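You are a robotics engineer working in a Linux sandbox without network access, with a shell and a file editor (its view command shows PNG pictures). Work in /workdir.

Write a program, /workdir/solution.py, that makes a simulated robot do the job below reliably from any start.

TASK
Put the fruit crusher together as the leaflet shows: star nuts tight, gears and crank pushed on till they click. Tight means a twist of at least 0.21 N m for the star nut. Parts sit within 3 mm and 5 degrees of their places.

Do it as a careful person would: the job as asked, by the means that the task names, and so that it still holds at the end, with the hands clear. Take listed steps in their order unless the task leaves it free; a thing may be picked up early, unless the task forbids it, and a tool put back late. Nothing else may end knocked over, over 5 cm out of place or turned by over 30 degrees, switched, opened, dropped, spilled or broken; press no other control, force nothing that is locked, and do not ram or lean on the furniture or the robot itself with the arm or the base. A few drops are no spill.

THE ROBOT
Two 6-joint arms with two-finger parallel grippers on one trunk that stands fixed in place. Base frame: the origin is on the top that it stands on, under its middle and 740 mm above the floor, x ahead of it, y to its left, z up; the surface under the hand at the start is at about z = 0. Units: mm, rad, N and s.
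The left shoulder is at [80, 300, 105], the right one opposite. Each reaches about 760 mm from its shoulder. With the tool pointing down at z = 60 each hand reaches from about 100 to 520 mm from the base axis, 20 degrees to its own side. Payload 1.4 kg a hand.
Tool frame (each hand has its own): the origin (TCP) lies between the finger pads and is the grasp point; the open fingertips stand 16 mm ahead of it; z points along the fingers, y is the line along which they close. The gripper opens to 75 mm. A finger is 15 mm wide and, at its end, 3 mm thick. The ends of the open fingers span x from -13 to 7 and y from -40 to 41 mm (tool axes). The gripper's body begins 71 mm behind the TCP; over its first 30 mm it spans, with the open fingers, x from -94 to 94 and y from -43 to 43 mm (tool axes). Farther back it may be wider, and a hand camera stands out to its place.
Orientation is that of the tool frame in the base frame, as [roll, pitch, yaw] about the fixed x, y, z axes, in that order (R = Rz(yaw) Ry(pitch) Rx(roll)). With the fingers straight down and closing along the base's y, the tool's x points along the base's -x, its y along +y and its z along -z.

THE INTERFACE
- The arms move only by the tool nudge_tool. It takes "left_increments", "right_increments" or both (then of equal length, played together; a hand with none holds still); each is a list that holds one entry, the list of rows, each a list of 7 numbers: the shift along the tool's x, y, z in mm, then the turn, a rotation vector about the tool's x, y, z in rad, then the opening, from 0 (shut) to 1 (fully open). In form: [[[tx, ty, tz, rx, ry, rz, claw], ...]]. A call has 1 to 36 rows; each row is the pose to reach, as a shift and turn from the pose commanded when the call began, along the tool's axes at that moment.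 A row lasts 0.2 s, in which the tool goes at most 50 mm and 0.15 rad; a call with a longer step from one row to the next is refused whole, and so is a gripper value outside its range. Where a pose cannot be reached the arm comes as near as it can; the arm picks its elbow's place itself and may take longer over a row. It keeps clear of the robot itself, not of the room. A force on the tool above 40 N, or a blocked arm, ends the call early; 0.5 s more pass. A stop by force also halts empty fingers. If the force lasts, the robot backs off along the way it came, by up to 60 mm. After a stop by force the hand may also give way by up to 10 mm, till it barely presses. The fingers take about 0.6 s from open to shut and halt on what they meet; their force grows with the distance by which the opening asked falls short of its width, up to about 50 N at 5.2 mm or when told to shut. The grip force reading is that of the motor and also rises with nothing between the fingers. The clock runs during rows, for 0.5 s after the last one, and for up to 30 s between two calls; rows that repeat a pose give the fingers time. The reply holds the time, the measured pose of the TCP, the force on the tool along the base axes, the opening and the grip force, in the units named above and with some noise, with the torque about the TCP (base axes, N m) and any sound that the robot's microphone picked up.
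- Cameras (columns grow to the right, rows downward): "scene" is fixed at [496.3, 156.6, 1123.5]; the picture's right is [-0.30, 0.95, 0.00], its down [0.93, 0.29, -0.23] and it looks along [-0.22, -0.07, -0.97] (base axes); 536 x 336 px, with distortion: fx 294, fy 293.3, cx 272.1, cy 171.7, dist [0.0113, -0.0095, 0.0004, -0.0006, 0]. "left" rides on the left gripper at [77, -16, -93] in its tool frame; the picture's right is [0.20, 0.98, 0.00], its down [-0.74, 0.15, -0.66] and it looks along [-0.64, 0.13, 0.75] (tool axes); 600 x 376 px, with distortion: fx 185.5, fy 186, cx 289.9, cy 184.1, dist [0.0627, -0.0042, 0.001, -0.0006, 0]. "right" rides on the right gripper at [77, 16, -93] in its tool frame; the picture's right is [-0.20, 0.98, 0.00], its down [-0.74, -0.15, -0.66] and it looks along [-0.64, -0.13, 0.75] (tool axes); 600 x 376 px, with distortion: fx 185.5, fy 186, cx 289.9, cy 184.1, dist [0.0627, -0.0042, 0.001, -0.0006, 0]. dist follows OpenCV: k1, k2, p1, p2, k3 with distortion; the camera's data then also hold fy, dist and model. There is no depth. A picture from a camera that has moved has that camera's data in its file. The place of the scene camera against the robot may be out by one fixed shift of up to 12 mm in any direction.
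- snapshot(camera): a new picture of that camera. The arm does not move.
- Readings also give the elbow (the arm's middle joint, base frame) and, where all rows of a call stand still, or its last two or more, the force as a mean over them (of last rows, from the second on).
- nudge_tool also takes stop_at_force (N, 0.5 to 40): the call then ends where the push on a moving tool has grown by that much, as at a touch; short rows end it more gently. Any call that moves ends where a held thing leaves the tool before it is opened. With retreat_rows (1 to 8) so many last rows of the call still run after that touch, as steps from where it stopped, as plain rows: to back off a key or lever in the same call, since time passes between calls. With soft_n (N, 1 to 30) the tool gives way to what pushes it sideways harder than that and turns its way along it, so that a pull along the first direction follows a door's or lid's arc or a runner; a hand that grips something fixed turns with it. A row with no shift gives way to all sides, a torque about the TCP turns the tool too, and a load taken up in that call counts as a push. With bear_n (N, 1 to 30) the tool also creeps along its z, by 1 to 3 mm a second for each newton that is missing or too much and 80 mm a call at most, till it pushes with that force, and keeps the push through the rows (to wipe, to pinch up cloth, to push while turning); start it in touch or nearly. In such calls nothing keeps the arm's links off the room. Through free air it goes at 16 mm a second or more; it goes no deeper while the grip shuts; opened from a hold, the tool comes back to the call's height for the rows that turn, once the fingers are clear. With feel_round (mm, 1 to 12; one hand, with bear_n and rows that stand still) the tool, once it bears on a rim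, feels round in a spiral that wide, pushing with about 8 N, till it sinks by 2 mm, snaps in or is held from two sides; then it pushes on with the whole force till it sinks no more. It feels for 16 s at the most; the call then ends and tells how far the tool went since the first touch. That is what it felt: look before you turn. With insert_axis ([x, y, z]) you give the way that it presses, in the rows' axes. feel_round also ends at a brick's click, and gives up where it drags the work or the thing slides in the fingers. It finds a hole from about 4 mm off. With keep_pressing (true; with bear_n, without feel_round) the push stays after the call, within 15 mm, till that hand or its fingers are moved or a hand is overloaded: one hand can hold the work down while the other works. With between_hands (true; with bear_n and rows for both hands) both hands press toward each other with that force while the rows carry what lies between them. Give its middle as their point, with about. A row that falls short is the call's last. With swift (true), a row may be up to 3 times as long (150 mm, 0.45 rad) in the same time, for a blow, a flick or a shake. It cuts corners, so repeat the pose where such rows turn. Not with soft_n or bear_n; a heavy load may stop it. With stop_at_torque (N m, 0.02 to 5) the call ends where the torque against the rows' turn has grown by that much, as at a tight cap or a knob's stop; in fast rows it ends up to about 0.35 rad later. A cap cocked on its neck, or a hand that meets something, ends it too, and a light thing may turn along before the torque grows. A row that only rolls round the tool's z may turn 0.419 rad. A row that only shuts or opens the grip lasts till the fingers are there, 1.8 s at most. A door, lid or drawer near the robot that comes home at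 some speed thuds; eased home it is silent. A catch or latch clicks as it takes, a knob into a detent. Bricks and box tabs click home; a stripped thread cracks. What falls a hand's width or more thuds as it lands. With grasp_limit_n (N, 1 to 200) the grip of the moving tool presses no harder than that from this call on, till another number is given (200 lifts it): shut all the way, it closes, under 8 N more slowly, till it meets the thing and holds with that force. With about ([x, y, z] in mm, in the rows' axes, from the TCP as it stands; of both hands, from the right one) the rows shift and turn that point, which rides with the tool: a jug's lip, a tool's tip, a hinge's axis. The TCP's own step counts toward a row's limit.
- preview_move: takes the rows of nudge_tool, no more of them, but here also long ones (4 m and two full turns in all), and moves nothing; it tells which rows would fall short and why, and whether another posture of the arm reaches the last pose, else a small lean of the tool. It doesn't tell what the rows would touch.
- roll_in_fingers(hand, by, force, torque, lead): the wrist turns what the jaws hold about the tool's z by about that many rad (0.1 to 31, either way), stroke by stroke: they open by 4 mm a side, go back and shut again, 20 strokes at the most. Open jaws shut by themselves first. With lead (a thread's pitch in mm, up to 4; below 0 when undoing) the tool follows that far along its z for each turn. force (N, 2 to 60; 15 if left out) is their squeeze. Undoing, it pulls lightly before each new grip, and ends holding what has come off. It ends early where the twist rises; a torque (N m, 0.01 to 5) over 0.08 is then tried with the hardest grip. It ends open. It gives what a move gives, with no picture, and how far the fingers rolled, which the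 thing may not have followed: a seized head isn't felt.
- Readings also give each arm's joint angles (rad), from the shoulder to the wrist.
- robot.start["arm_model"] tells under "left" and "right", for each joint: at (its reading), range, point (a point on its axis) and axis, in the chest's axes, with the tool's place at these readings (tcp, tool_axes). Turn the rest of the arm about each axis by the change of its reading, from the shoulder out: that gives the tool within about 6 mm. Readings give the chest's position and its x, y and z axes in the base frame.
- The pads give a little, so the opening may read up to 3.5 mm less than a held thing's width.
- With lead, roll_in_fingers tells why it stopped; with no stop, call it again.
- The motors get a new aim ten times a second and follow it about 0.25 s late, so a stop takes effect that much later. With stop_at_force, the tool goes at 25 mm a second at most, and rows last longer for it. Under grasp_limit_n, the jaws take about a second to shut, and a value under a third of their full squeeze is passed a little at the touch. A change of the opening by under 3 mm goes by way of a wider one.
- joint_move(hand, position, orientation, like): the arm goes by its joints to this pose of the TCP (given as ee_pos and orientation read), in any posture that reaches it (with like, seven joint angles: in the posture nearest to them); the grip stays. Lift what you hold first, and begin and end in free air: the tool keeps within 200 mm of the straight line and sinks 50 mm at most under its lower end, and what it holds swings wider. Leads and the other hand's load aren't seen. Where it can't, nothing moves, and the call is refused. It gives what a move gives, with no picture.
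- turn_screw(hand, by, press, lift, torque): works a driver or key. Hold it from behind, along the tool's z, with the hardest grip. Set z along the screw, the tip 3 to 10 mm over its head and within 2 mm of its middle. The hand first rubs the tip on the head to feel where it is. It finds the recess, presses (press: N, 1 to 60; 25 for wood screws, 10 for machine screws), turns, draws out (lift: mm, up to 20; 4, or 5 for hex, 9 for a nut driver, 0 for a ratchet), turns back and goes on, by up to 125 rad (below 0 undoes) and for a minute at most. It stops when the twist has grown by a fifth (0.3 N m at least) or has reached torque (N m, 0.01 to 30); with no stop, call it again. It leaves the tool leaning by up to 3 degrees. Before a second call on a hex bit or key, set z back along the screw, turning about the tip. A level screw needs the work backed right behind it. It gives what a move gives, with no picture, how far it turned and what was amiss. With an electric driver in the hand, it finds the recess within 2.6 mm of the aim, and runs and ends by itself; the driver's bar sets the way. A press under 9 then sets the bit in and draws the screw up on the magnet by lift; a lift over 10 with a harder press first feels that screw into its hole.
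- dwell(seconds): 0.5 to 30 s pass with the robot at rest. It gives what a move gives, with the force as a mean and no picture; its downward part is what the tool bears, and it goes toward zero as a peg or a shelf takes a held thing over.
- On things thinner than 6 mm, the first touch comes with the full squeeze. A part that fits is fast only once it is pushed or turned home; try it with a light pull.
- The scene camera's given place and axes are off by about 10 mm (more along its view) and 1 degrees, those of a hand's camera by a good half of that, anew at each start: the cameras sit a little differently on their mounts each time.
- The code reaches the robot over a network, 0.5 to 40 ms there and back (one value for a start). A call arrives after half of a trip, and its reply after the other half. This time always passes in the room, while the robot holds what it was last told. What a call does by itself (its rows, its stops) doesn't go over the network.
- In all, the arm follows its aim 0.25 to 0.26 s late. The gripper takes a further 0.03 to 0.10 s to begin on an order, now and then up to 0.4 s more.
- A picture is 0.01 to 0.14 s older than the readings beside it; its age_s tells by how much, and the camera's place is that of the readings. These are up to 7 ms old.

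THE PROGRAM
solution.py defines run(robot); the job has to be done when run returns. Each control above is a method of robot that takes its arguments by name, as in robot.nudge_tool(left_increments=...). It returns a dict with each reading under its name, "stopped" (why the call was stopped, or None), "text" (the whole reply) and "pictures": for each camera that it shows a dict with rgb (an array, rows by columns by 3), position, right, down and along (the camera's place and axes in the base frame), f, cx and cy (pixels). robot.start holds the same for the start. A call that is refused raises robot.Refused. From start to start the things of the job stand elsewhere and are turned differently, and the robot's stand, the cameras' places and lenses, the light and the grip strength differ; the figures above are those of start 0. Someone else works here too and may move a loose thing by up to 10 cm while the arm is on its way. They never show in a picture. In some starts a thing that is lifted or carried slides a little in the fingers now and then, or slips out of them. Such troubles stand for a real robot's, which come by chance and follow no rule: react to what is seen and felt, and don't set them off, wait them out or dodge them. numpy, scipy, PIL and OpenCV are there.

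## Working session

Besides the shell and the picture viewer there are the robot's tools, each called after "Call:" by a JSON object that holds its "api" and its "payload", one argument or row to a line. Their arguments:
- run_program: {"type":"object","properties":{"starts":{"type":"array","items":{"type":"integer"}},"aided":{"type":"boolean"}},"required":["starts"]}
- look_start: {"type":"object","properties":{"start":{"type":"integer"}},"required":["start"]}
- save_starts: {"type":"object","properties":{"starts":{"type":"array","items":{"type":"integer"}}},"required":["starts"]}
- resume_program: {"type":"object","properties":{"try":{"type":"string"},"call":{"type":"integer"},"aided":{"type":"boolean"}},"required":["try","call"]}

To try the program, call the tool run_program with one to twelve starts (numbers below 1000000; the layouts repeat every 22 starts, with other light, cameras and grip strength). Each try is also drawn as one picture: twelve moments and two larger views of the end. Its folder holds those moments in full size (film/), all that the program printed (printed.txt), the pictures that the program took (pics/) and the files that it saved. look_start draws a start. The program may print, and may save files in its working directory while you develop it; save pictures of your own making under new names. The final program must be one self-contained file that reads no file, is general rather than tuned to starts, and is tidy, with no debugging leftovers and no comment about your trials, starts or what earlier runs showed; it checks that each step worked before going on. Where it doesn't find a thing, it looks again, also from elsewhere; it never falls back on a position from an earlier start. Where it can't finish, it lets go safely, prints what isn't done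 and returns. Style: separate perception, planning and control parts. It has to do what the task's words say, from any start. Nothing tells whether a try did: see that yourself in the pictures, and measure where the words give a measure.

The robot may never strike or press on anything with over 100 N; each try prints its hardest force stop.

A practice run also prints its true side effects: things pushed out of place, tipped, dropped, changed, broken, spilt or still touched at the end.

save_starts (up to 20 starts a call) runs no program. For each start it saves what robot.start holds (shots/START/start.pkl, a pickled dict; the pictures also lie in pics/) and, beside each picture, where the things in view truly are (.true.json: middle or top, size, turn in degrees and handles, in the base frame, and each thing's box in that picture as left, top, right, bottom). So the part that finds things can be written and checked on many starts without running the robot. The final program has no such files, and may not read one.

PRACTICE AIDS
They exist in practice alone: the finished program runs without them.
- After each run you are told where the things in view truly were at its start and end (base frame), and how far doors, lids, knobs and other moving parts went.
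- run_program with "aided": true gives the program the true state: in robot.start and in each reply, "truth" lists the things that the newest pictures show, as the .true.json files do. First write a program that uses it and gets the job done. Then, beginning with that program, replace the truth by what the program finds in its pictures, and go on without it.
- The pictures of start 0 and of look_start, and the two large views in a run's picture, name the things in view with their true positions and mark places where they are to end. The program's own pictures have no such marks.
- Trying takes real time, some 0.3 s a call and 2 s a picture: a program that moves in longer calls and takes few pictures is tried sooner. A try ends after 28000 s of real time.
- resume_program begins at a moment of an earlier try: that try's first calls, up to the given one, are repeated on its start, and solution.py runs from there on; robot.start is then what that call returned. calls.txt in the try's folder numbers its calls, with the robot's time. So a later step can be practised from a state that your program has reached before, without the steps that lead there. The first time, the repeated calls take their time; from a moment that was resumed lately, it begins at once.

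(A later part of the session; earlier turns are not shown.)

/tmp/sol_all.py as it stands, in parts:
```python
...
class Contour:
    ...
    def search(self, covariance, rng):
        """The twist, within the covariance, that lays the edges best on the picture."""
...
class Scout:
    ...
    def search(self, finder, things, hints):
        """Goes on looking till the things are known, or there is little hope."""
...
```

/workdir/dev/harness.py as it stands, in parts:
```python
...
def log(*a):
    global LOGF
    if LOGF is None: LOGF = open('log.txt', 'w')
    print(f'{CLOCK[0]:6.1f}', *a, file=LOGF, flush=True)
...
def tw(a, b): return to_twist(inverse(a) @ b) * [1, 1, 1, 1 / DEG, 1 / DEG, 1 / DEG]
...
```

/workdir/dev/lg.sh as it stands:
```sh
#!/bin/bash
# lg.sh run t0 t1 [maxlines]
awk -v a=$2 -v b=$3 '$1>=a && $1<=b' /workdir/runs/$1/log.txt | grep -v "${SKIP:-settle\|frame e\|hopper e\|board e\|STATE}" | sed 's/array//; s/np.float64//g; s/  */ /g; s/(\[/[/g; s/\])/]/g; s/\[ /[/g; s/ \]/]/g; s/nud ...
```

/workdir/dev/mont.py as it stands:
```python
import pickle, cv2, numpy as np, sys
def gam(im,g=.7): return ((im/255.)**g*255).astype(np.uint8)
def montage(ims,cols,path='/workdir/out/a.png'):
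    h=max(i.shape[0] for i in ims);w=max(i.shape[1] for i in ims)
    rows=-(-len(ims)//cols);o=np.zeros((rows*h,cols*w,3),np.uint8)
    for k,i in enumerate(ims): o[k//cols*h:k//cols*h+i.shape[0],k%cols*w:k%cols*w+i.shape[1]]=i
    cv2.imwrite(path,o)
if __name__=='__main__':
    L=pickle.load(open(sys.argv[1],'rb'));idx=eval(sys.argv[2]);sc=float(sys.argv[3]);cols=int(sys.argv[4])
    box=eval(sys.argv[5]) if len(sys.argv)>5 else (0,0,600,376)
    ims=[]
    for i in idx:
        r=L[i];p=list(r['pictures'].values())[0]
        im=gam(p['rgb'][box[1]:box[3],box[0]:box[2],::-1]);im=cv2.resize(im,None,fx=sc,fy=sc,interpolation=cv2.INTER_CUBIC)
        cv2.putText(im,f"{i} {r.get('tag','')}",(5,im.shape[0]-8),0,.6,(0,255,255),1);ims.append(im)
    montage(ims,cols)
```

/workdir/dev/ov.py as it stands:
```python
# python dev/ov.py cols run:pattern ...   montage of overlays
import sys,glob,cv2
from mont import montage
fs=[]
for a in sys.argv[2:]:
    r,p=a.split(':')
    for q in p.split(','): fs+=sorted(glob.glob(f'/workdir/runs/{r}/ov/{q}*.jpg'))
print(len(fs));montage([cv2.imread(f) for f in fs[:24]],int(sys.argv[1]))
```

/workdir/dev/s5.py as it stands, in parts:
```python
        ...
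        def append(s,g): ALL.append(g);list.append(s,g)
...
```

```bash
cd /workdir/dev; grep -n "SETBACK\|FORGET\|FLIP" ../runs/022_start{5,9,13,11,1,14}/log.txt | cut -c9-110; echo; t=$(grep "DONE 4" ../runs/022_start5/log.txt | awk '{print $1}'); W=140 ./lg.sh 022_start5 $t 700 34
```

```text
022_start5/log.txt:86: 172.8 FORGET white roller [223.9 208.7  29.4] check_loose_things
022_start5/log.txt:142: 287.5 !! SETBACK the bearing lies 9 mm and 14 degrees from where it did advanc
022_start5/log.txt:233: 448.9 !! SETBACK the white roller is not where it was advance:3118 > advance:2
022_start5/log.txt:234: 448.9 FORGET white roller [222.7 206.5  31.4] recover
022_start5/log.txt:271: 515.5 !! SETBACK the white roller does not sit right advance:3118 > advance:29
022_start5/log.txt:541:1236.0 FORGET crank [352.1 233.   37.9] set_down
022_start9/log.txt:33:  84.7 FLIP black roller [ 0.  1. -0.] 0.78
022_start9/log.txt:217: 425.7 !! SETBACK the bearing lies 5 mm and 2 degrees from where it did advance
022_start9/log.txt:238: 458.4 !! SETBACK the white roller is not where it was advance:3118 > advance:2
022_start9/log.txt:239: 458.4 FORGET white roller [213.6 255.5  30.8] recover
022_start9/log.txt:259: 492.9 !! SETBACK the white roller is not where it was advance:3118 > advance:2
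022_start9/log.txt:260: 492.9 FORGET white roller [214.2 253.5  32.5] recover
022_start13/log.txt:189: 412.6 !! SETBACK the left hand does not get round the bearing advance:3118 > 
022_start13/log.txt:197: 426.8 !! SETBACK the left hand does not get round the bearing advance:3118 > 
022_start13/log.txt:252: 530.5 !! SETBACK the white roller is not where it was advance:3118 > advance:
022_start13/log.txt:253: 530.5 FORGET white roller [217.4 311.2  31.5] recover
022_start13/log.txt:263: 549.7 FLIP white roller [-0.  1. -0.] 0.81
022_start13/log.txt:271: 563.7 !! SETBACK the white roller is not where it was advance:3118 > advance:
022_start13/log.txt:272: 563.7 FORGET white roller [217.5 313.9  31.7] recover
022_start13/log.txt:295: 609.4 FORGET white gear [492.8 109.7  22.1] check_loose_things
022_start11/log.txt:512:1162.8 !! SETBACK the black gear is not where it was advance:3118 > advance:29
022_start11/log.txt:513:1162.8 FORGET black gear [139.8 467.9   9.3] recover
022_start11/log.txt:561:1262.8 !! SETBACK the black gear is not where it was advance:3118 > advance:29
022_start11/log.txt:562:1262.8 FORGET black gear [139.8 467.8   9.5] recover
022_start1/log.txt:413: 958.7 !! SETBACK the fingers closed to 27 mm on the star nut advance:3118 > ad
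022_start1/log.txt:424:1004.3 !! SETBACK the fingers closed to 27 mm on the star nut advance:3118 > ad
022_start1/log.txt:437:1055.0 !! SETBACK the fingers closed to 27 mm on the star nut advance:3118 > ad
022_start1/log.txt:497:1173.5 !! SETBACK the black gear left a gap of 31 mm between the fingers advanc
022_start1/log.txt:498:1173.5 FORGET black gear [504.1 142.5  19.8] recover
022_start14/log.txt:522:1161.6 !! SETBACK the crank has left the fingers advance:3118 > advance:2942 >
022_start14/log.txt:523:1161.6 FORGET crank [114.  476.   41.9] recover
022_start14/log.txt:524:1161.6 FORGET crank [114.  476.   41.9] recover
022_start14/log.txt:540:1202.1 !! SETBACK the crank lies 2 mm and 9 degrees from where it did advance:

 435.4 p66l bearing e0.82 t0.40 sh0.67 len255 d [0.4 0.2 0.4] [0.6 -0.8 0.6] 
 435.4 DONE 4 bearing [0.4 -0.6 0.2 -0.7 -0.5 0.5] ([-22., -56., 87.], 91.0, 0) [[290.0, 10.0], 90.0)]
 435.4 == white roller left lies [222.8 206.6 31.5] grip [0. -1. -0.3] [0. 6.7 8.9] final [322.2 17.3 101.4] [0. -0.3 -1.] 4.2 cpu124
 445.7 p67l roller e0.46 t0.26 sh0.89 len641 d [0.1 -0.3 -0.2] [-0.1 0. 0.5] 
 448.9 p68l roller e0.43 t0.18 sh0.89 len730 d [0.2 -0.2 -0.3] [-0.1 -0. 0.3] UNSEEN
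 448.9 !! SETBACK the white roller is not where it was take:3114 > take:2481 > reach:2472 > watch:2452 Missing the white roller is not where
 448.9 FORGET white roller [222.7 206.5 31.4] recover
 457.4 view [151.8 224.2 190.1] [0.8 0. -0.6] cpu129 []
 462.9 view [243.8 287.5 228.8] [-0. 0.2 -1.] cpu130 ['white roller'] [('white roller', [223.0, 208.0, 32.0], (0.09))]
 468.2 view [242.5 55.8 169.2] [0.2 0.8 -0.5] cpu131 ['white roller'] [('white roller', [223.0, 208.0, 32.0], (0.23))]
 468.2 adopt white roller [222.7 207.7 31.6] [0. 1. -0.] 0.4 3 ([-76., 199., 20.], 0.0, 90)
 468.2 == white roller left lies [222.9 207.9 31.6] grip [0. -1. 0.] [0. 9. 5.] final [319.1 13.6 103.2] [0.3 0. -0.9] 4.6 cpu133
 476.8 p73l roller e0.49 t0.31 sh0.91 len631 d [-0.1 1. 0.5] [0.2 0.3 -0.2] 
 479.7 p74l roller e0.43 t0.20 sh0.91 len698 d [-0.5 -0.4 0.7] [0. -0. -0.1] 
 486.9 p75l roller e0.48 t0.20 sh0.76 len658 d [-0.1 1.2 0.3] [2. 0.5 0.4] 
 486.9 took gap 38.8 inhand [-0. -1.2 1.4 -2.6 0.1 0.] ([-76., 200., 50.], 26.0, 89)
 486.9 == white roller left held [222.4 210.7 61.8] grip [-0. -1. -0.] [0. 10.1 4.] final [318.8 12.5 104.2] [0.3 -0. -0.9] 4.1 cpu138
 493.8 p76l roller e0.58 t-0.01 sh0.76 len668 d [0. 0.2 -0.3] [0.1 0.8 0.1] 
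 496.2 p77l roller e0.47 t0.15 sh0.84 len680 d [3.2 -2.3 -3.5] [-4.1 -1.2 -0.6] 
 501.6 p78r roller e0.40 t-0.05 sh0.88 len571 d [-1.2 1.4 1.] [0.9 0.1 -0.3] UNSEEN
 501.6 align 1 [2.9 -1.8 43.1] [-4. 0.1 -0.7] F [3.2 -4.1 0.2] gap 38.8 ([22., 19., 128.], -7.0, 91)
 504.8 poise 44.0 [-0.4 -0.1 43.3] [0.2 0.2 0.] F [-2.7 5.2 -5.2] gap 38.8 ([22., 19., 128.], -7.0, 91)
 506.8 push 32.0 1 2 [-0.6 -0.3 27.6] [0.4 0.4 0.3] F [3.3 -5.4 0.1] gap 38.8 ([22., 19., 128.], -7.0, 91)
 508.7 push -2.0 5 [2.1 -1. -0.2] [-0.1 -0.7 -0.] F [2.4 -4.6 1.1] gap 38.8 ([22., 19., 128.], -7.0, 91)
 509.5 bring_home [3. -0.6 0.1] [-0. -0.8 0.1] F [-2. 3.1 -3.6] gap 38.8 ([22., 19., 128.], -7.0, 91)
 512.4 p79l roller e0.61 t0.55 sh0.53 len362 d [2.4 -0.4 -4.5] [1.9 -1.2 1.7] 
 515.5 p80r roller e0.52 t0.61 sh0.41 len236 d [0.3 -0.1 0.4] [0.2 0.1 0.2] 
 515.5 !! SETBACK the white roller does not sit right verify:2805 Setback the white roller does not sit right
 519.3 == white roller right lies [324. 28.5 92.2] grip [0. -1. 0.3] [0. 6.7 -2.9] final [321.3 5.7 101.3] [0.2 0.3 -1.] 4.2 cpu144
 532.6 p81r roller e0.49 t0.52 sh0.51 len219 d [-0.4 0.5 0.2] [-0.2 -0.2 -0.2] 
 535.2 p82r roller e0.51 t0.33 sh0.46 len208 d [-0.5 0.2 0.1] [0.1 -0. 0.1] 
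 544.8 p83r roller e0.54 t0.25 sh0.92 len581 d [0.4 -1.4 1.5] [-2.8 0. -2.1] 
 544.8 took gap 39.6 inhand [-0.1 1.2 -2.8 3.5 -1.5 -0.2] ([23., 19., 126.], -1.0, 90)
 544.8 == white roller right held [323.9 26.8 137.] grip [0. -0.9 0.3] [0.1 5.5 -0.5] final [321.3 8.1 100.2] [0.2 0.3 -0.9] 4.1 cpu148
```

```bash
cd /workdir; cat src/h_pictures.py; cd dev; grep -h "roller e.*UNSEEN" ../runs/022_start{5,9,13}/log.txt | cut -c1-100; grep -h -B3 "black gear is not where" ../runs/022_start11/log.txt | cut -c1-120
```

```text
# ======================================================================
# Perception I: pictures, and fitting a shape's edges to a picture
# ======================================================================

POOR_FIT, GOOD_FIT, LIKELY_FIT, SURE_FIT = 0.27, 0.36, 0.46, 0.5


def soft_step(x):
    return 1 / (1 + np.exp(-np.clip(x, -20, 20)))


def tint_likeness(colours, board_colour, tint):
    """How much each colour looks like the tint, from 0 to 1, in the light that falls on the board."""
    logs = np.log((np.maximum(colours, 0) + 4) / (board_colour + 4).astype(np.float32))
    light, red, blue = logs[..., 1], logs[..., 0] - logs[..., 1], logs[..., 2] - logs[..., 1]
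    if tint == "board":
        return soft_step((light + 0.2) / 0.12)
    if tint == "brass":
        return soft_step((0.5 * red - blue - 0.38) / 0.07)
    if tint == "red":
        return soft_step((red + 0.5 * blue - 0.33) / 0.06)
    green = soft_step((-red - 0.35 * blue - 0.14) / 0.035) * (colours[..., 0] < 235)
    if tint == "green":
        return green
    if tint == "black":
        dark = soft_step((-light - 1.0 + 1.5 * np.clip(blue - red, 0, 0.35)) / 0.12)
        return dark * (1 - green) * soft_step((0.3 - red) / 0.05) * soft_step((blue + 0.4) / 0.07)
    neutral = soft_step((blue - red - 0.18) / 0.04) * (1 - green)
    return neutral * soft_step((light + (0.65 if tint == "white" else 1.2)) / 0.13)


class Picture:
    """An image with its lens; covers are the robot's parts, in the camera's axes."""

    def __init__(self, shot, camera):
        self.image = cv2.GaussianBlur(shot["rgb"].astype(np.float32), (0, 0), 0.6)
        self.size = np.array(self.image.shape[1::-1])
        self.focal = np.array([shot["f"], shot.get("fy", shot["f"])])
        self.centre = np.array([shot["cx"], shot["cy"]])
        self.distortion = np.array(shot.get("dist", np.zeros(5)))
        self.camera, self.covers, self.board_colour = camera, [], None

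    @property
    def pose(self):
        return self.camera.pose

    def evidence_round(self, point, radius):
        pixels = self.project(apply(inverse(self.pose), point + radius * grid(SIGNS, SIGNS, (-0.5, 0.5))))
        return Evidence(self, pixels.min(0) - 6, pixels.max(0) + 6)

    def project(self, points):
        """The pixels of points that are given in the camera's axes."""
        depth = np.maximum(points[..., 2], 1e-3)
        x, y = points[..., 0] / depth, points[..., 1] / depth
        k1, k2, p1, p2, _ = self.distortion
        r2 = np.minimum(x * x + y * y, 6)
        gain = 1 + k1 * r2 + k2 * r2 * r2
        return np.stack([x * gain + 2 * p1 * x * y + p2 * (r2 + 2 * x * x),
                         y * gain + p1 * (r2 + 2 * y * y) + 2 * p2 * x * y], -1) * self.focal + self.centre

    def in_sight(self, points, covers, margin=1.0):
        """Which of the points, given in the camera's axes, are in the image and behind no cover."""
        pixels = self.project(points)
        seen = (points[:, 2] > 20) & (pixels > 3).all(1) & (pixels < self.size - 4).all(1)
        for shape, placed in covers:
            if seen.any():
                back = inverse(placed)
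                seen[seen] = ~shape.hides(back[:3, 3], apply(back, points[seen]), margin)
        return seen

    def colours(self, pixels):
        """The colours at a two-dimensional array of pixels."""
        return cv2.remap(self.image, pixels.astype(np.float32), None, cv2.INTER_CUBIC, borderMode=cv2.BORDER_REPLICATE)

    def likeness(self, colours, tint):
        return tint_likeness(colours, self.board_colour, tint)


class Evidence:
    """Maps of the edges and tints in a part of a picture, to score many placings of a contour at once."""

    def __init__(self, picture, low, high):
        self.picture, self.low = picture, np.clip(low, 0, picture.size - 4).astype(int)
        high = np.clip(high, self.low + 4, picture.size).astype(int)
        self.crop, self.maps = picture.image[self.low[1]:high[1], self.low[0]:high[0]], {}
        dx, dy = (cv2.Sobel(self.crop, cv2.CV_32F, *order, scale=1 / 8) for order in ((1, 0), (0, 1)))
        xx, xy, yy = (cv2.transform(product, np.ones((1, 3))) for product in (dx * dx, dx * dy, dy * dy))
        slopes = [np.sqrt(np.maximum(c * c * xx + 2 * c * s * xy + s * s * yy, 0))
                  for c, s, _ in (map(float, heading(k * PI / 6)) for k in range(6))]
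        self.layers = {None: [slope / (slope + 10) for slope in slopes]}

    def read(self, tint, blur, layer, pixels):
        """Values from a blurred map of a tint, or with no tint from those of the edges' six directions."""
        if tint not in self.layers:
            self.layers[tint] = [self.picture.likeness(self.crop, tint)]
        if (tint, blur) not in self.maps:
            self.maps[tint, blur] = np.array([np.pad(cv2.GaussianBlur(values, (0, 0), blur), 1)
                                              for values in self.layers[tint]])
        at = np.clip(pixels + (1.5 - self.low).astype(np.float32), 0, np.float32(self.crop.shape[1::-1]) + 1)
        return self.maps[tint, blur][layer, at[..., 1].astype(np.int32), at[..., 0].astype(np.int32)]

    def scores(self, contour, pixels, blur):
        """How well the contour fits with its points at each of these sets of pixels."""
        pixels, weights = pixels.astype(np.float32), (contour.weights / contour.weights.sum()).astype(np.float32)
        layer = np.round(np.arctan2(contour.normals[:, 1], contour.normals[:, 0]) / (PI / 6)).astype(int) % 6
        scores = self.read(None, blur, layer, pixels) @ weights
        for tint in set(contour.edges.tints[contour.rim]):
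            rim = contour.rim & (contour.edges.tints == tint)
            step = ((0.8 + 0.6 * blur) * contour.normals[rim]).astype(np.float32)
            inside, outside = (self.read(TINTS[tint], blur, 0, pixels[:, rim] + k * step) for k in (-1, 1))
            scores += 0.7 * (inside - outside) @ weights[rim]
        return scores


class Contour:
    """The edges that a shape would show in a picture, and how they move with a twist of the shape."""

    def __init__(self, picture, shape, placed, covers, most=350):
        eye = inverse(placed)[:3, 3]
        edges, outline = shape.edges_seen_from(eye)
        seen = picture.in_sight(apply(placed, edges.points), covers)
        self.share = edges.lengths[seen].sum() / max(edges.lengths.sum(), 1e-6)
        stride = max(int(math.ceil(seen.sum() / most)), 1)
        index = np.flatnonzero(seen)[::stride]
        self.picture, self.edges, outline = picture, edges[index], outline[index]
        self.outward = unit(self.edges.normals.sum(1))
        self.move_to(placed)
        rays = self.edges.points - eye
        beside = unit(np.cross(rays, self.edges.directions))
        beside *= np.sign((beside * self.outward).sum(1))[:, None]
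        passing = rays + beside * np.linalg.norm(rays, axis=1, keepdims=True) * 2 / picture.focal[0]
        self.rim = outline & (self.edges.tints > 0) & ~shape.hides(eye, eye + 3 * passing, 0.0)
        self.outward = np.where(outline[:, None], beside, self.outward)
        self.move_to(placed)
        self.length = stride * self.lengths.sum()
        self.weights = np.minimum(stride * self.lengths, 6) * self.edges.crispness * np.where(outline, 1, 0.6)

    def move_to(self, placed):
        points = self.edges.points
        self.pixels = self.picture.project(apply(placed, points))
        shifted = self.picture.project(apply(placed, points + 0.05 * np.eye(3)[:, None]))
        by_shift = np.moveaxis(shifted - self.pixels, 0, -1) / 0.05
        self.jacobian = np.concatenate([by_shift, np.cross(points[:, None], by_shift)], -1)
        along = np.einsum("nij,nj->ni", by_shift, self.edges.directions)
        self.lengths = np.linalg.norm(along, axis=1) * self.edges.lengths
        normals = unit(np.c_[-along[:, 1], along[:, 0]])
        self.normals = normals * np.where(np.einsum("ni,nij,nj->n", normals, by_shift, self.outward) < 0, -1, 1)[:, None]
        self.slopes = np.einsum("ni,nij->nj", self.normals, self.jacobian)

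    def likeness(self, colours):
        """For colours that are sampled across each edge, how much they look like its tint."""
        result = np.zeros(colours.shape[:2], np.float32)
        for tint in set(self.edges.tints[self.rim]):
            rows = self.rim & (self.edges.tints == tint)
            result[rows] = self.picture.likeness(colours[rows], TINTS[tint])
        return result

    def nearest_edges(self, reach):
        """For each point the way to the likeliest edge along its normal, that edge's clarity, and the tint's fall."""
        steps = np.arange(-math.ceil(2 * reach) - 2.5, math.ceil(2 * reach) + 2.6, 0.5)
        across = self.pixels[:, None] + self.normals[:, None] * steps[:, None]
        along = np.c_[self.normals[:, 1], -self.normals[:, 0]][:, None]
        colours = sum(self.picture.colours(across + k * along) for k in (-1, 0, 1)) / 3
        slope = np.linalg.norm(colours[:, 2:] - colours[:, :-2], axis=2)[:, 1:-1]
        likeness = self.likeness(colours)
        fall = likeness[:, :-6] - likeness[:, 6:]
        before, here, after, steps = slope[:, :-2], slope[:, 1:-1], slope[:, 2:], steps[3:-3]
        appeal = np.sqrt(here) * np.exp(-0.5 * (steps / (1.5 * reach)) ** 2) * (1 + 1.5 * np.clip(fall, -0.4, 1))
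        appeal[(here < before) | (here <= after) | (here < 2.5)] = 0
        rows, best = np.arange(len(appeal)), appeal.argmax(1)
        a, b, c = before[rows, best], here[rows, best], after[rows, best]
        found = appeal[rows, best] > 0
        ways = np.where(found, steps[best] + 0.25 * (a - c) / np.minimum(a - 2 * b + c, -1e-6), 0)
        return ways, found * b / (b + 6), fall[:, len(steps) // 2]

    def search(self, covariance, rng):
        """The twist, within the covariance, that lays the edges best on the picture."""
        wander, prior = self.wander(covariance), np.linalg.inv(covariance)
        evidence = Evidence(self.picture, self.pixels.min(0) - 3 * wander - 8, self.pixels.max(0) + 3 * wander + 8)
        mean, scatter = np.zeros(6), covariance
        for blur in np.geomspace(np.clip(wander / 2.5, 1, 4), 0.7, 3 if wander < 4 else 6):
            twists = rng.multivariate_normal(mean, scatter, 400 if wander < 4 else 900, method="cholesky")
            twists[0] = mean
            pixels = (twists @ self.jacobian.reshape(-1, 6).T).reshape(len(twists), -1, 2) + self.pixels
            scores = evidence.scores(self, pixels, blur) - 0.002 * ((twists @ prior) * twists).sum(1)
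            elite = twists[np.argsort(-scores)[:25]]
            mean, scatter = elite[:6].mean(0), 1.3 * np.cov(elite.T) + 1e-4 * covariance
        return mean

    def wander(self, covariance):
        """By how many pixels the edges may be off."""
        return math.sqrt(np.percentile(((self.slopes @ covariance) * self.slopes).sum(1), 85))


@dataclass
class Sighting:
    """A shape's pose in a camera's axes, with what the picture tells about it and how well it fits."""
    placed: np.ndarray
    information: np.ndarray = field(default_factory=lambda: np.zeros((6, 6)))
    pull: np.ndarray = field(default_factory=lambda: np.zeros(6))
    edges: float = 0.0
    tint: float = 0.0
    share: float = 0.0
    length: float = 0.0

    @property
    def score(self):
        return 0.7 * self.edges + 0.3 * self.tint

    @property
    def seen(self):
        return self.score > GOOD_FIT and self.length > 40

    @property
    def absent(self):
        """Enough of the shape should show, and does not."""
        return self.score < POOR_FIT and self.length > 100


def measure_edges(contour, reach):
    """The ways to the picture's edges, and the weight of each in a least-squares fit."""
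    ways, clarity, _ = contour.nearest_edges(reach)
    return ways, clarity * contour.weights / (6 * (0.25 * reach + 0.1) ** 2)


def robust(weights, residuals, reach):
    return weights / (1 + (residuals / (0.7 * reach)) ** 2) ** 2


def judge(contour, placed):
    """The sighting of a shape at the pose that its contour is in."""
    ways, clarity, fall = contour.nearest_edges(0.7)
    weights = robust(clarity * contour.weights / (6 * 0.28 ** 2), ways, 0.7)
    hits = np.minimum(1.6 * clarity, 1) * np.exp(-0.5 * (ways / 0.6) ** 2)
    edges = np.average(hits, weights=contour.weights)
    rim = contour.rim & (contour.weights > 0)
    tint = np.average(fall[rim], weights=contour.weights[rim]) if rim.sum() > 4 else edges
    return Sighting(placed, (contour.slopes.T * weights) @ contour.slopes, contour.slopes.T @ (weights * ways),
                    edges, tint, contour.share, contour.length)


def fit_shape(picture, shape, expected, covariance, covers, rng):
    """Finds the shape near its expected pose in the camera's axes; covariance is that of a twist of it."""
    contour = Contour(picture, shape, expected, covers, most=130)
    if len(contour.pixels) < 12:
        return Sighting(expected, share=contour.share)
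    placed, prior = expected, np.linalg.inv(covariance)
    if contour.wander(covariance) > 1.0:
        placed = expected @ from_twist(contour.search(covariance, rng))
    contour = Contour(picture, shape, placed, covers)
    for count, reach in enumerate((2.0, 1.5, 1.0, 0.8, 0.7)):
        if len(contour.pixels) < 12:
            return Sighting(expected, share=contour.share)
        ways, weights = measure_edges(contour, reach)
        strayed, step = to_twist(inverse(expected) @ placed), np.zeros(6)
        for _ in range(4):
            weighted = contour.slopes.T * robust(weights, ways - contour.slopes @ step, reach)
            step = np.linalg.solve(weighted @ contour.slopes + prior, weighted @ ways - prior @ strayed)
        placed = placed @ from_twist(step)
        if count == 1:
            contour = Contour(picture, shape, placed, covers)
        else:
            contour.move_to(placed)
    return judge(contour, placed)


 448.9    p68l roller e0.43 t0.18 sh0.89 len730 d [ 0.2 -0.2 -0.3] [-0.1 -0.   0.3]  UNSEEN
 501.6    p78r roller e0.40 t-0.05 sh0.88 len571 d [-1.2  1.4  1. ] [ 0.9  0.1 -0.3]  UNSEEN
 458.4    p69l roller e0.35 t0.22 sh0.88 len655 d [0.9 1.  0.3] [ 0.3 -0.1 -0.3]  UNSEEN
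 492.9    p76l roller e0.37 t0.22 sh0.88 len719 d [-0.3 -0.1  1. ] [ 0.3 -0.1 -0.1]  UNSEEN
 530.5    p71l roller e0.41 t0.20 sh0.89 len725 d [ 0.2 -0.1  0.3] [ 0.  -0.1  0. ]  UNSEEN
 563.7    p77l roller e0.43 t0.17 sh0.89 len711 d [0.1 0.6 0.2] [ 0.3 -0.1  0. ]  UNSEEN
 614.7    p87r roller e0.52 t-0.12 sh0.58 len427 d [ 0.2 -0.9  0.9] [-0.1  0.6  0.1]  UNSEEN
1161.5    settle 1.7 in 2
1162.8    p145l frame e0.85 t0.79 sh0.11 len225 d [0.7 0.1 1.2] [-0.1 -0.3  0.1]  
1162.8    p145l gear e0.36 t0.27 sh1.00 len386 d [-0.8  0.1 -0.4] [ 0.1  0.1 -6.6]  UNSEEN
1162.8 !! SETBACK the black gear is not where it was advance:3118 > advance:2942 > take:3114 > take:2481 > reach:2472 > 
--
1261.5    settle 1.1 in 1
1262.8    p163l frame e0.81 t0.69 sh0.04 len85 d [0.5 0.2 0.5] [-0.  -0.1  0.1]  
1262.8    p163l gear e0.35 t0.35 sh0.96 len382 d [-0.8 -0.1 -0.5] [-0.   0.1  4.9]  UNSEEN
1262.8 !! SETBACK the black gear is not where it was advance:3118 > advance:2942 > take:3114 > take:2481 > reach:2472 > 
```

```bash
cd /workdir/dev; python ov.py 4 022_start5:067_roller,068_roller,076_roller,077_roller,078_roller,079_roller 022_start9:069_roller 022_start13:071_roller 022_start11:144_gear,145_gear,163_gear 022_start13:087_roller
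```

```text
12
```

View /workdir/out/a.png

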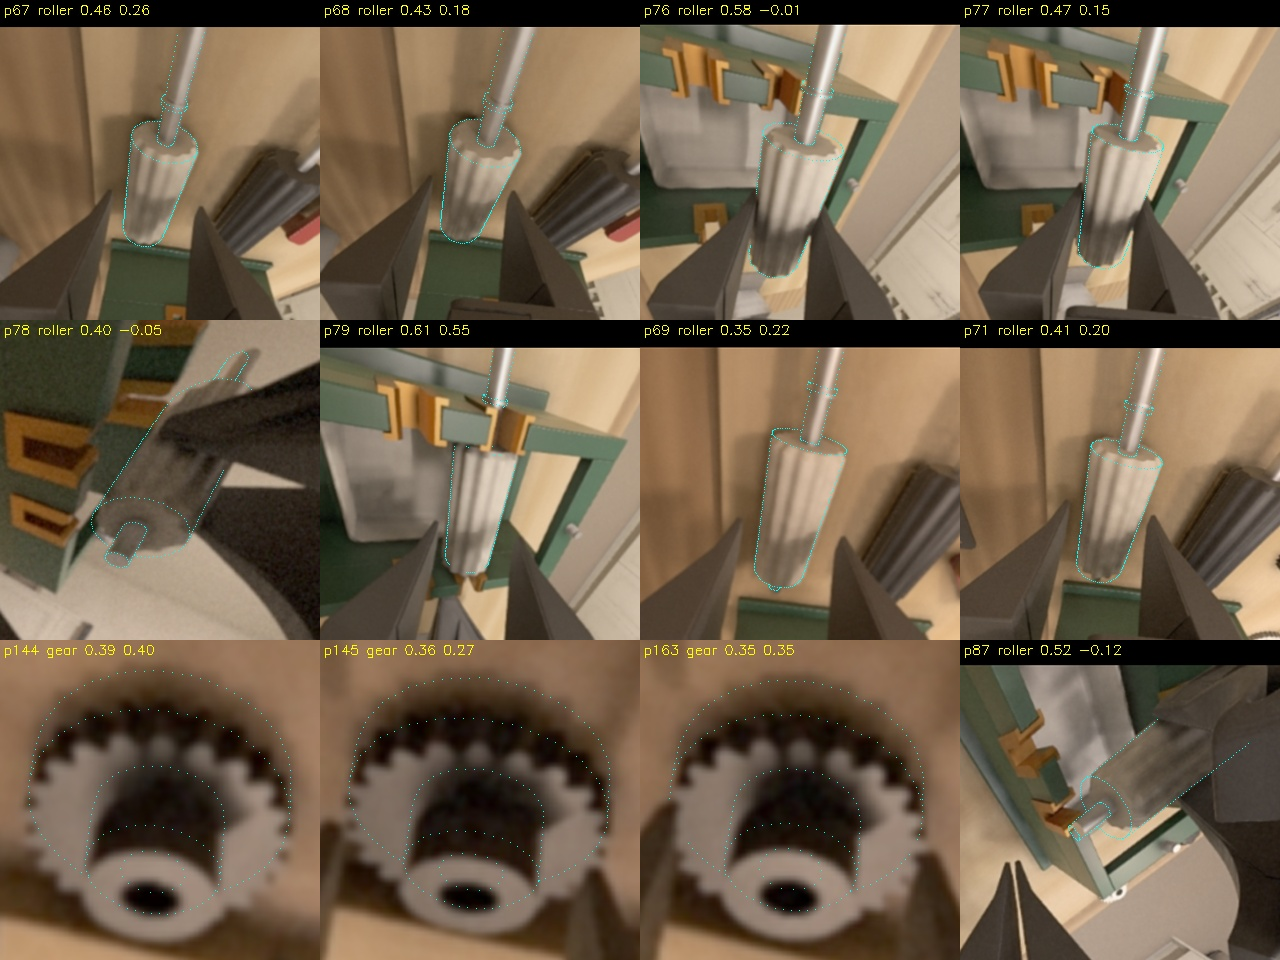

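```bash
cd /workdir/dev; W=150 ./lg.sh 022_start1 880 1100 50; echo; W=170 ./lg.sh 022_start1 1150 1215 14; echo; W=170 ./lg.sh 022_start14 1137 1215 20
```

```text
 883.5 strokes 2 out 5.4 twist 0.06 gap 28.5 rise 0.7 angle 65 F [-5. -6.3 -0.7] [-2.7 -0.2 0.8]
 889.6 strokes 2 out 5.1 twist 0.07 gap 28.5 rise 0.5 angle 65 F [-3.5 -4.1 0.4] [-3. -0.5 0.3]
 895.6 strokes 2 out 4.7 twist 0.11 gap 28.5 rise 0.4 angle 65 F [-6.1 -7. -0.1] [-3.1 -0.2 0.7]
 901.7 strokes 2 out 4.4 twist 0.10 gap 28.5 rise 0.8 angle 65 F [-7.1 -10.2 -1.] [-3.8 -0.3 1.6]
 907.9 strokes 2 out 4.0 twist 0.07 gap 28.5 rise 0.5 angle 65 F [-2.8 -4.7 -0.7] [-3.5 -0.3 0.4]
 914.4 strokes 2 out 3.6 twist 0.07 gap 28.5 rise 0.6 angle 65 F [-4. -5.8 0.4] [-4.3 -0.1 1.3]
 920.6 strokes 2 out 3.3 twist 0.10 gap 28.5 rise 0.5 angle 65 F [-3.8 -5.3 -0.1] [-3.9 -0.2 0.9]
 927.1 strokes 2 out 2.9 twist 0.05 gap 28.5 rise 0.6 angle 65 F [-4.1 -4.8 0.5] [-4.4 -0.4 1.3]
 933.9 strokes 2 out 2.6 twist 0.21 gap 28.1 rise -0.1 angle 65 F [-4.2 -5.3 0.7] [-1.4 -0.5 -0.8]
 940.1 strokes 2 out 2.2 twist 0.09 gap 28.1 rise -0.5 angle 65 F [2. 0.3 1.3] [3.2 -1.4 -1.6]
 946.6 strokes 2 out 1.8 twist 0.17 gap 28.1 rise -0.6 angle 65 F [-4.1 -5.3 -0.1] [-2.4 -0.2 0.6]
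 949.8 #428 stopped in row 12 (right hand): the held thing left the tool; the commanded pose is now the measured one stopped in row 12 (right hand): t
 949.8 strokes 2 out 1.8 twist 0.05 gap 28.5 rise -0.6 angle 65 F [8.5 7.4 5.1] [-16. 3.2 6.3]
 958.7 !! SETBACK the fingers closed to 27 mm on the star nut run:2778 > g:3101 > strokes:2747 Setback the fingers closed to 27 mm on the star nut
 959.5 #433 stopped in row 2 (right hand): the held thing left the tool; the commanded pose is now the measured one stopped in row 2 (right hand): the
 981.6 strokes 2 out 1.5 twist 0.27 gap 28.1 rise -0.6 angle 65 F [0.1 -0.6 0.5] [-0.9 -0.7 -0.8]
 987.7 #447 stopped in row 24 (right hand): the held thing left the tool; the commanded pose is now the measured one stopped in row 24 (right hand): t
 987.7 strokes 2 out 1.5 twist -0.02 gap 29.6 rise -0.6 angle 65 F [5.3 5. 3.8] [-14.2 2.9 5.7]
 998.1 strokes 2 out 1.1 twist 0.12 gap 27.8 rise -0.4 angle 65 F [-8.2 -11.5 -1.6] [-7.2 0. 2.2]
1004.3 !! SETBACK the fingers closed to 27 mm on the star nut run:2778 > g:3101 > strokes:2747 Setback the fingers closed to 27 mm on the star nut
1024.3 strokes 2 out 0.8 twist 0.18 gap 27.8 rise -0.6 angle 65 F [0.8 -3. -0.3] [-7.3 -0.2 0.9]
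1030.3 #468 stopped in row 24 (right hand): the held thing left the tool; the commanded pose is now the measured one stopped in row 24 (right hand): t
1030.3 strokes 2 out 0.8 twist 0.01 gap 26.3 rise -0.6 angle 65 F [6.2 4.1 4.2] [-14. 0.3 3.3]
1043.0 strokes 2 out 0.4 twist 0.30 gap 28.5 rise -1.1 angle 65 F [-5.1 -6.1 -0.2] [2.3 -1.7 -1.4]
1046.1 #477 stopped in row 12 (right hand): the held thing left the tool; the commanded pose is now the measured one stopped in row 12 (right hand): t
1046.1 strokes 2 out 0.4 twist -0.15 gap 28.1 rise -1.1 angle 65 F [4.1 3.8 2.7] [-9.5 -0.2 3.5]
1055.0 !! SETBACK the fingers closed to 27 mm on the star nut run:2778 > g:3101 > strokes:2747 Setback the fingers closed to 27 mm on the star nut
1055.7 #482 stopped in row 1 (right hand): the held thing left the tool; the commanded pose is now the measured one stopped in row 1 (right hand): the
1073.3 strokes 2 out 0.0 twist 0.34 gap 28.1 rise -0.7 angle 65 F [-9.3 -8.3 -0.2] [2.4 -2.1 -1.9]
1083.2 wrench out 0.0 twist -0.05 gap 28.1 rise -0.7 angle 65 F [-1.2 -0.4 0.] [-1.8 -3.1 0.2]
1085.8 DONE 9 star nut [-0. -0. 0. 0. 0. -0.] ([95., 0., 119.], 138.0, 0) [[289.0, -40.0], 90.0)]
1085.8 == white gear left lies [158. 202.2 20.] grip [0. 0.4 -0.9] [0. -3.3 25.5] final [312. 52.3 98.7] [0.1 -0.9 -0.4] 8.2 cpu149
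1094.7 p110l gear e0.67 t0.15 sh0.98 len330 d [-0.1 0.2 -0.2] [-0.6 -0.4 1.1] 
1097.2 p111l gear e0.64 t0.07 sh0.93 len370 d [-0.3 0.7 0.1] [0.6 0.3 -1.7] 

1150.5 bring_home [1. -0.9 0.7] [-0.5 -1.5 -1.8] F [1.7 -1.4 -0.6] gap 19.6 ([23., 126., 82.], 1.0, 90)
1153.4 p116l gear e0.57 t0.23 sh0.89 len290 d [0.6 -0.3 -0.1] [-2.5 0.1 -0.3] 
1157.4 p117r gear e0.75 t0.60 sh0.85 len311 d [-0.7 -2. 0.7] [2.2 -0.4 -0.3] 
1157.4 DONE 10 white gear [0.2 -0.4 -2.3 -0.4 0.3 -0.] ([23., 76., 83.], -1.0, 90) [[289.0, -40.0], 90.0)]
1157.4 == black gear left lies [504.1 142.6 19.9] grip [0. 0.7 -0.7] [0. -7.1 24.9] rest [454.6 152.5 36.9] [0.7 -0.2 -0.7] 13.5 cpu157
1166.7 p118l gear e0.77 t0.60 sh1.00 len309 d [-0.5 0.2 -0.6] [0.8 -0.3 1.3] 
1168.2 p119l gear e0.73 t0.48 sh1.00 len334 d [0.2 0.2 0.] [-1.9 -0.4 -3.1] 
1173.5 !! SETBACK the black gear left a gap of 31 mm between the fingers take:3114 > take:2485 Missing the black gear left a gap of 31 mm between the fingers
1173.5 FORGET black gear [504.1 142.5 19.8] recover
1181.7 view [504.6 260.5 189.7] [0.5 -0.6 -0.6] cpu159 []
1187.6 view [388.7 120.6 158.7] [0.9 0.1 -0.4] cpu161 ['black gear'] [('black gear', [505.0, 139.0, 20.0], (0.28)), ('black gear', [500.0, 142.0, 13.0], (0.13))]
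1187.6 adopt black gear [505.1 138.1 18.5] [-0.5 -0.1 0.9] 0.53 2 ([215., 179., 7.], -157.0, 28)
1187.6 == black gear left lies [505.2 138. 18.5] grip [0. 0.6 -0.8] [0. -7.1 25.9] rest [455.1 132.7 37.9] [0.5 -0.3 -0.8] 13.5 cpu162
1191.2 p123l gear e0.80 t0.67 sh1.00 len319 d [-0.6 -0.6 0.] [1. 0.2 1.8] 

1138.6 p118l gear e0.53 t0.71 sh0.78 len287 d [-0.8 -1.7 0.2] [0.2 0.1 0.8] 
1138.6 DONE 11 black gear [-0.6 -0.5 -1.3 0.2 -0.6 0.] ([-23., 76., 83.], -179.0, 90) [[290.0, 109.0], 90.0)]
1138.6 == crank left lies [111.9 476.5 10.6] grip [0. -0.9 -0.5] [57.6 8.6 44.2] rest [186.7 541.1 44.5] [0.8 -0.1 -0.6] 10.9 cpu144
1151.4 p119l crank e0.63 t0.76 sh1.00 len550 d [1.3 0.6 0.3] [0.2 -0.2 -0.4] 
1153.8 p120l crank e0.59 t0.86 sh1.00 len613 d [-0.1 0.3 0.2] [-0.1 0. 0.1] 
1161.6 !! SETBACK the crank has left the fingers take:3114 > take:2492 > watch:2444 Missing the crank has left the fingers
1161.6 FORGET crank [114. 476. 41.9] recover
1161.6 FORGET crank [114. 476. 41.9] recover
1162.3 #553 stopped in row 1 (left hand): the held thing left the tool; the commanded pose is now the measured one stopped in row 1 (left hand): the held thing left the t
1167.2 view [116.1 468.8 202.6] [0.3 0.6 -0.7] cpu145 []
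1174.8 view [144.9 361.1 182.7] [0. 0.9 -0.5] cpu150 ['crank'] [('crank', [111.0, 479.0, 9.0], (0.27)), ('crank', [133.0, 470.0, 10.0], (0.17)), ('crank', [111.0, 479.0, 
1174.8 adopt crank [111.2 477.8 14.2] [-0. 1. 0.1] 0.55 2 ([-169., 370., -1.], -109.0, 88)
1174.8 == crank left lies [111.3 477.8 14.] grip [0. -0.8 -0.6] [57.6 7.6 43.3] rest [187.3 540.9 42.5] [0.8 -0.1 -0.6] 9.7 cpu156
1186.5 p124l crank e0.66 t0.59 sh1.00 len529 d [-0.1 1.3 -0.2] [0.6 -0.2 -0.3] 
1188.9 p125l crank e0.65 t0.55 sh1.00 len601 d [-0.1 -0.1 -0.1] [0. -0.2 -0.1] 
1192.8 p126l crank e0.75 t0.84 sh0.88 len568 d [1.1 -0.8 -2.7] [0.9 -6.9 -0.6] 
1192.8 took gap 18.0 inhand [0.6 2.8 -0.7 5.8 -0.3 -2.8] ([-169., 371., 28.], -109.0, 88)
1192.8 == crank left held [113.1 477.8 40.7] grip [0. -0.9 -0.5] [56.8 12.1 42.8] rest [183.2 540. 43.8] [0.8 -0.1 -0.6] 11.0 cpu157
1202.1 p127l crank e0.74 t0.75 sh0.87 len549 d [-1.6 -0.3 1.5] [1.4 -3.8 8.] 
1202.1 !! SETBACK the crank lies 2 mm and 9 degrees from where it did set_down:2511 > carry:2500 > check_steady:2458 Setback the crank lies 2 mm and 9 degrees from where 
```

```bash
cd /workdir/dev; cat > nt.py <<'E'
import sys,glob,re
for r in sorted(glob.glob(f'/workdir/runs/{sys.argv[1]}_start*')):
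    seq=[]
    for l in open(r+'/log.txt'):
        m=re.search(r'strokes \d out ([\d.]+) twist ([-\d.]+) gap ([\d.]+).*angle (\d+) F \[.*\] \[(.*)\]',l)
        if m: seq.append(f"{m[1]}:{float(m[2])*100:.0f}"+(f"x{float(m[5].split()[0]):.0f}" if abs(float(m[5].split()[0]))>3 else ''));ang=m[4];gap=m[3];tw.append(float(m[2])) if len(seq)>1 else (tw:=[float(m[2])])
        elif ' wrench ' in l: seq.append('W')
        elif 'left the tool' in l and seq: seq.append('L')
        elif 'DONE' in l and 'nut' in l: print(r.split('/')[-1][4:],ang,gap,f'early max {max(tw[:-5]):.2f} |',' '.join(seq[-8:]));seq=[]
E
python nt.py 021; python nt.py 022
```

```text
start1 70 28.5 early max 0.12 | 1.5:3 1.2:11 0.8:4 0.4:3 0.0:8 0.0:28 0.0:34 W
start1 65 28.1 early max 0.13 | 4.7:7x-4 4.4:12x-3 4.0:13x-4 3.6:10x-4 3.3:14x-4 2.9:5x-4 2.6:30 W
start4 105 28.7 early max 0.16 | 4.0:7 3.4:11 2.8:12 2.2:8 1.6:5 1.0:25x6 0.5:33 W
start4 35 28.5 early max 0.21 | 4.0:9 3.7:13 3.4:14 3.2:7 2.9:8 2.6:21 2.3:70x4 W
start8 95 28.1 early max 0.13 | 1.2:12 0.7:7 0.2:5 0.0:8 L 0.0:-3x-15 0.0:31x8 W
start8 50 28.5 early max 0.13 | 4.0:3 3.6:12 3.2:7 2.8:8 2.4:10 1.9:7 1.5:38 W
start0 75 28.7 early max 0.10 | 2.1:10 1.7:5 1.3:5 0.9:8 0.5:5 0.0:9 0.0:32 W
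start0 40 28.5 early max 0.15 | 3.4:9 3.1:11 2.7:6 2.4:12 2.1:9 1.7:6 1.4:32 W
start1 80 28.9 early max 0.13 | 1.7:9 1.2:2 0.8:13 0.3:6 0.0:9 0.0:25 0.0:34 W
start1 65 28.1 early max 0.27 | L 0.8:1x-14 0.4:30 L 0.4:-15x-10 L 0.0:34 W
start11 110 28.3 early max 0.16 | 2.3:5 1.7:30x4 L 1.7:-11x16 L 1.7:-18x14 1.1:34x4 W
start11 70 28.5 early max 0.12 | 2.6:6 2.2:6 1.8:12 1.4:6 1.0:14 0.6:9 0.2:47 W
start13 85 28.7 early max 0.09 | 1.0:8 0.5:6 0.0:2 0.0:5 0.0:22 0.0:20 0.0:19 W
start13 80 28.4 early max 0.14 | 3.6:8 3.2:9 2.8:9 2.3:8 1.9:9 1.4:7 1.0:46 W
start14 115 28.6 early max 0.13 | 2.9:5 2.3:14 1.6:9 1.0:32 W 0.4:30 0.0:31 W
start14 85 28.6 early max 0.37 | W 0.0:22 0.0:25x-4 0.0:23 L 0.0:-10x-16 0.0:24x-4 W
start18 115 28.3 early max 0.14 | 4.0:14 3.4:12 2.7:4 2.1:9 1.5:9 0.8:14 0.2:50x-6 W
start18 95 28.5 early max 0.14 | L 0.0:-5x-6 L 0.0:-8x-15 L 0.0:-13x-17 0.0:71 W
start5 70 28.8 early max 0.17 | 3.4:9 3.0:10 2.6:8 2.2:15 1.8:6 1.5:10 1.1:42x-4 W
start5 30 28.0 early max 0.18 | 4.0:5 3.7:4 3.5:7 3.2:12 3.0:9 2.7:11 2.5:32x-6 W
start6 100 28.6 early max 0.18 | 4.1:9 3.6:7 3.0:10 2.5:13 1.9:11 1.4:30x5 0.8:31 W
start6 95 28.6 early max 0.14 | 2.9:7 2.4:9 1.9:6 1.4:6 0.8:1 0.3:5 0.0:33 W
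start9 70 28.7 early max 0.14 | 0.9:8 0.5:4 0.1:-2 0.0:2 0.0:6 0.0:20 0.0:25 W
start9 80 28.7 early max 0.12 | 0.7:32 W 0.3:29 0.0:40 W 0.0:23x-4 0.0:54 W
```

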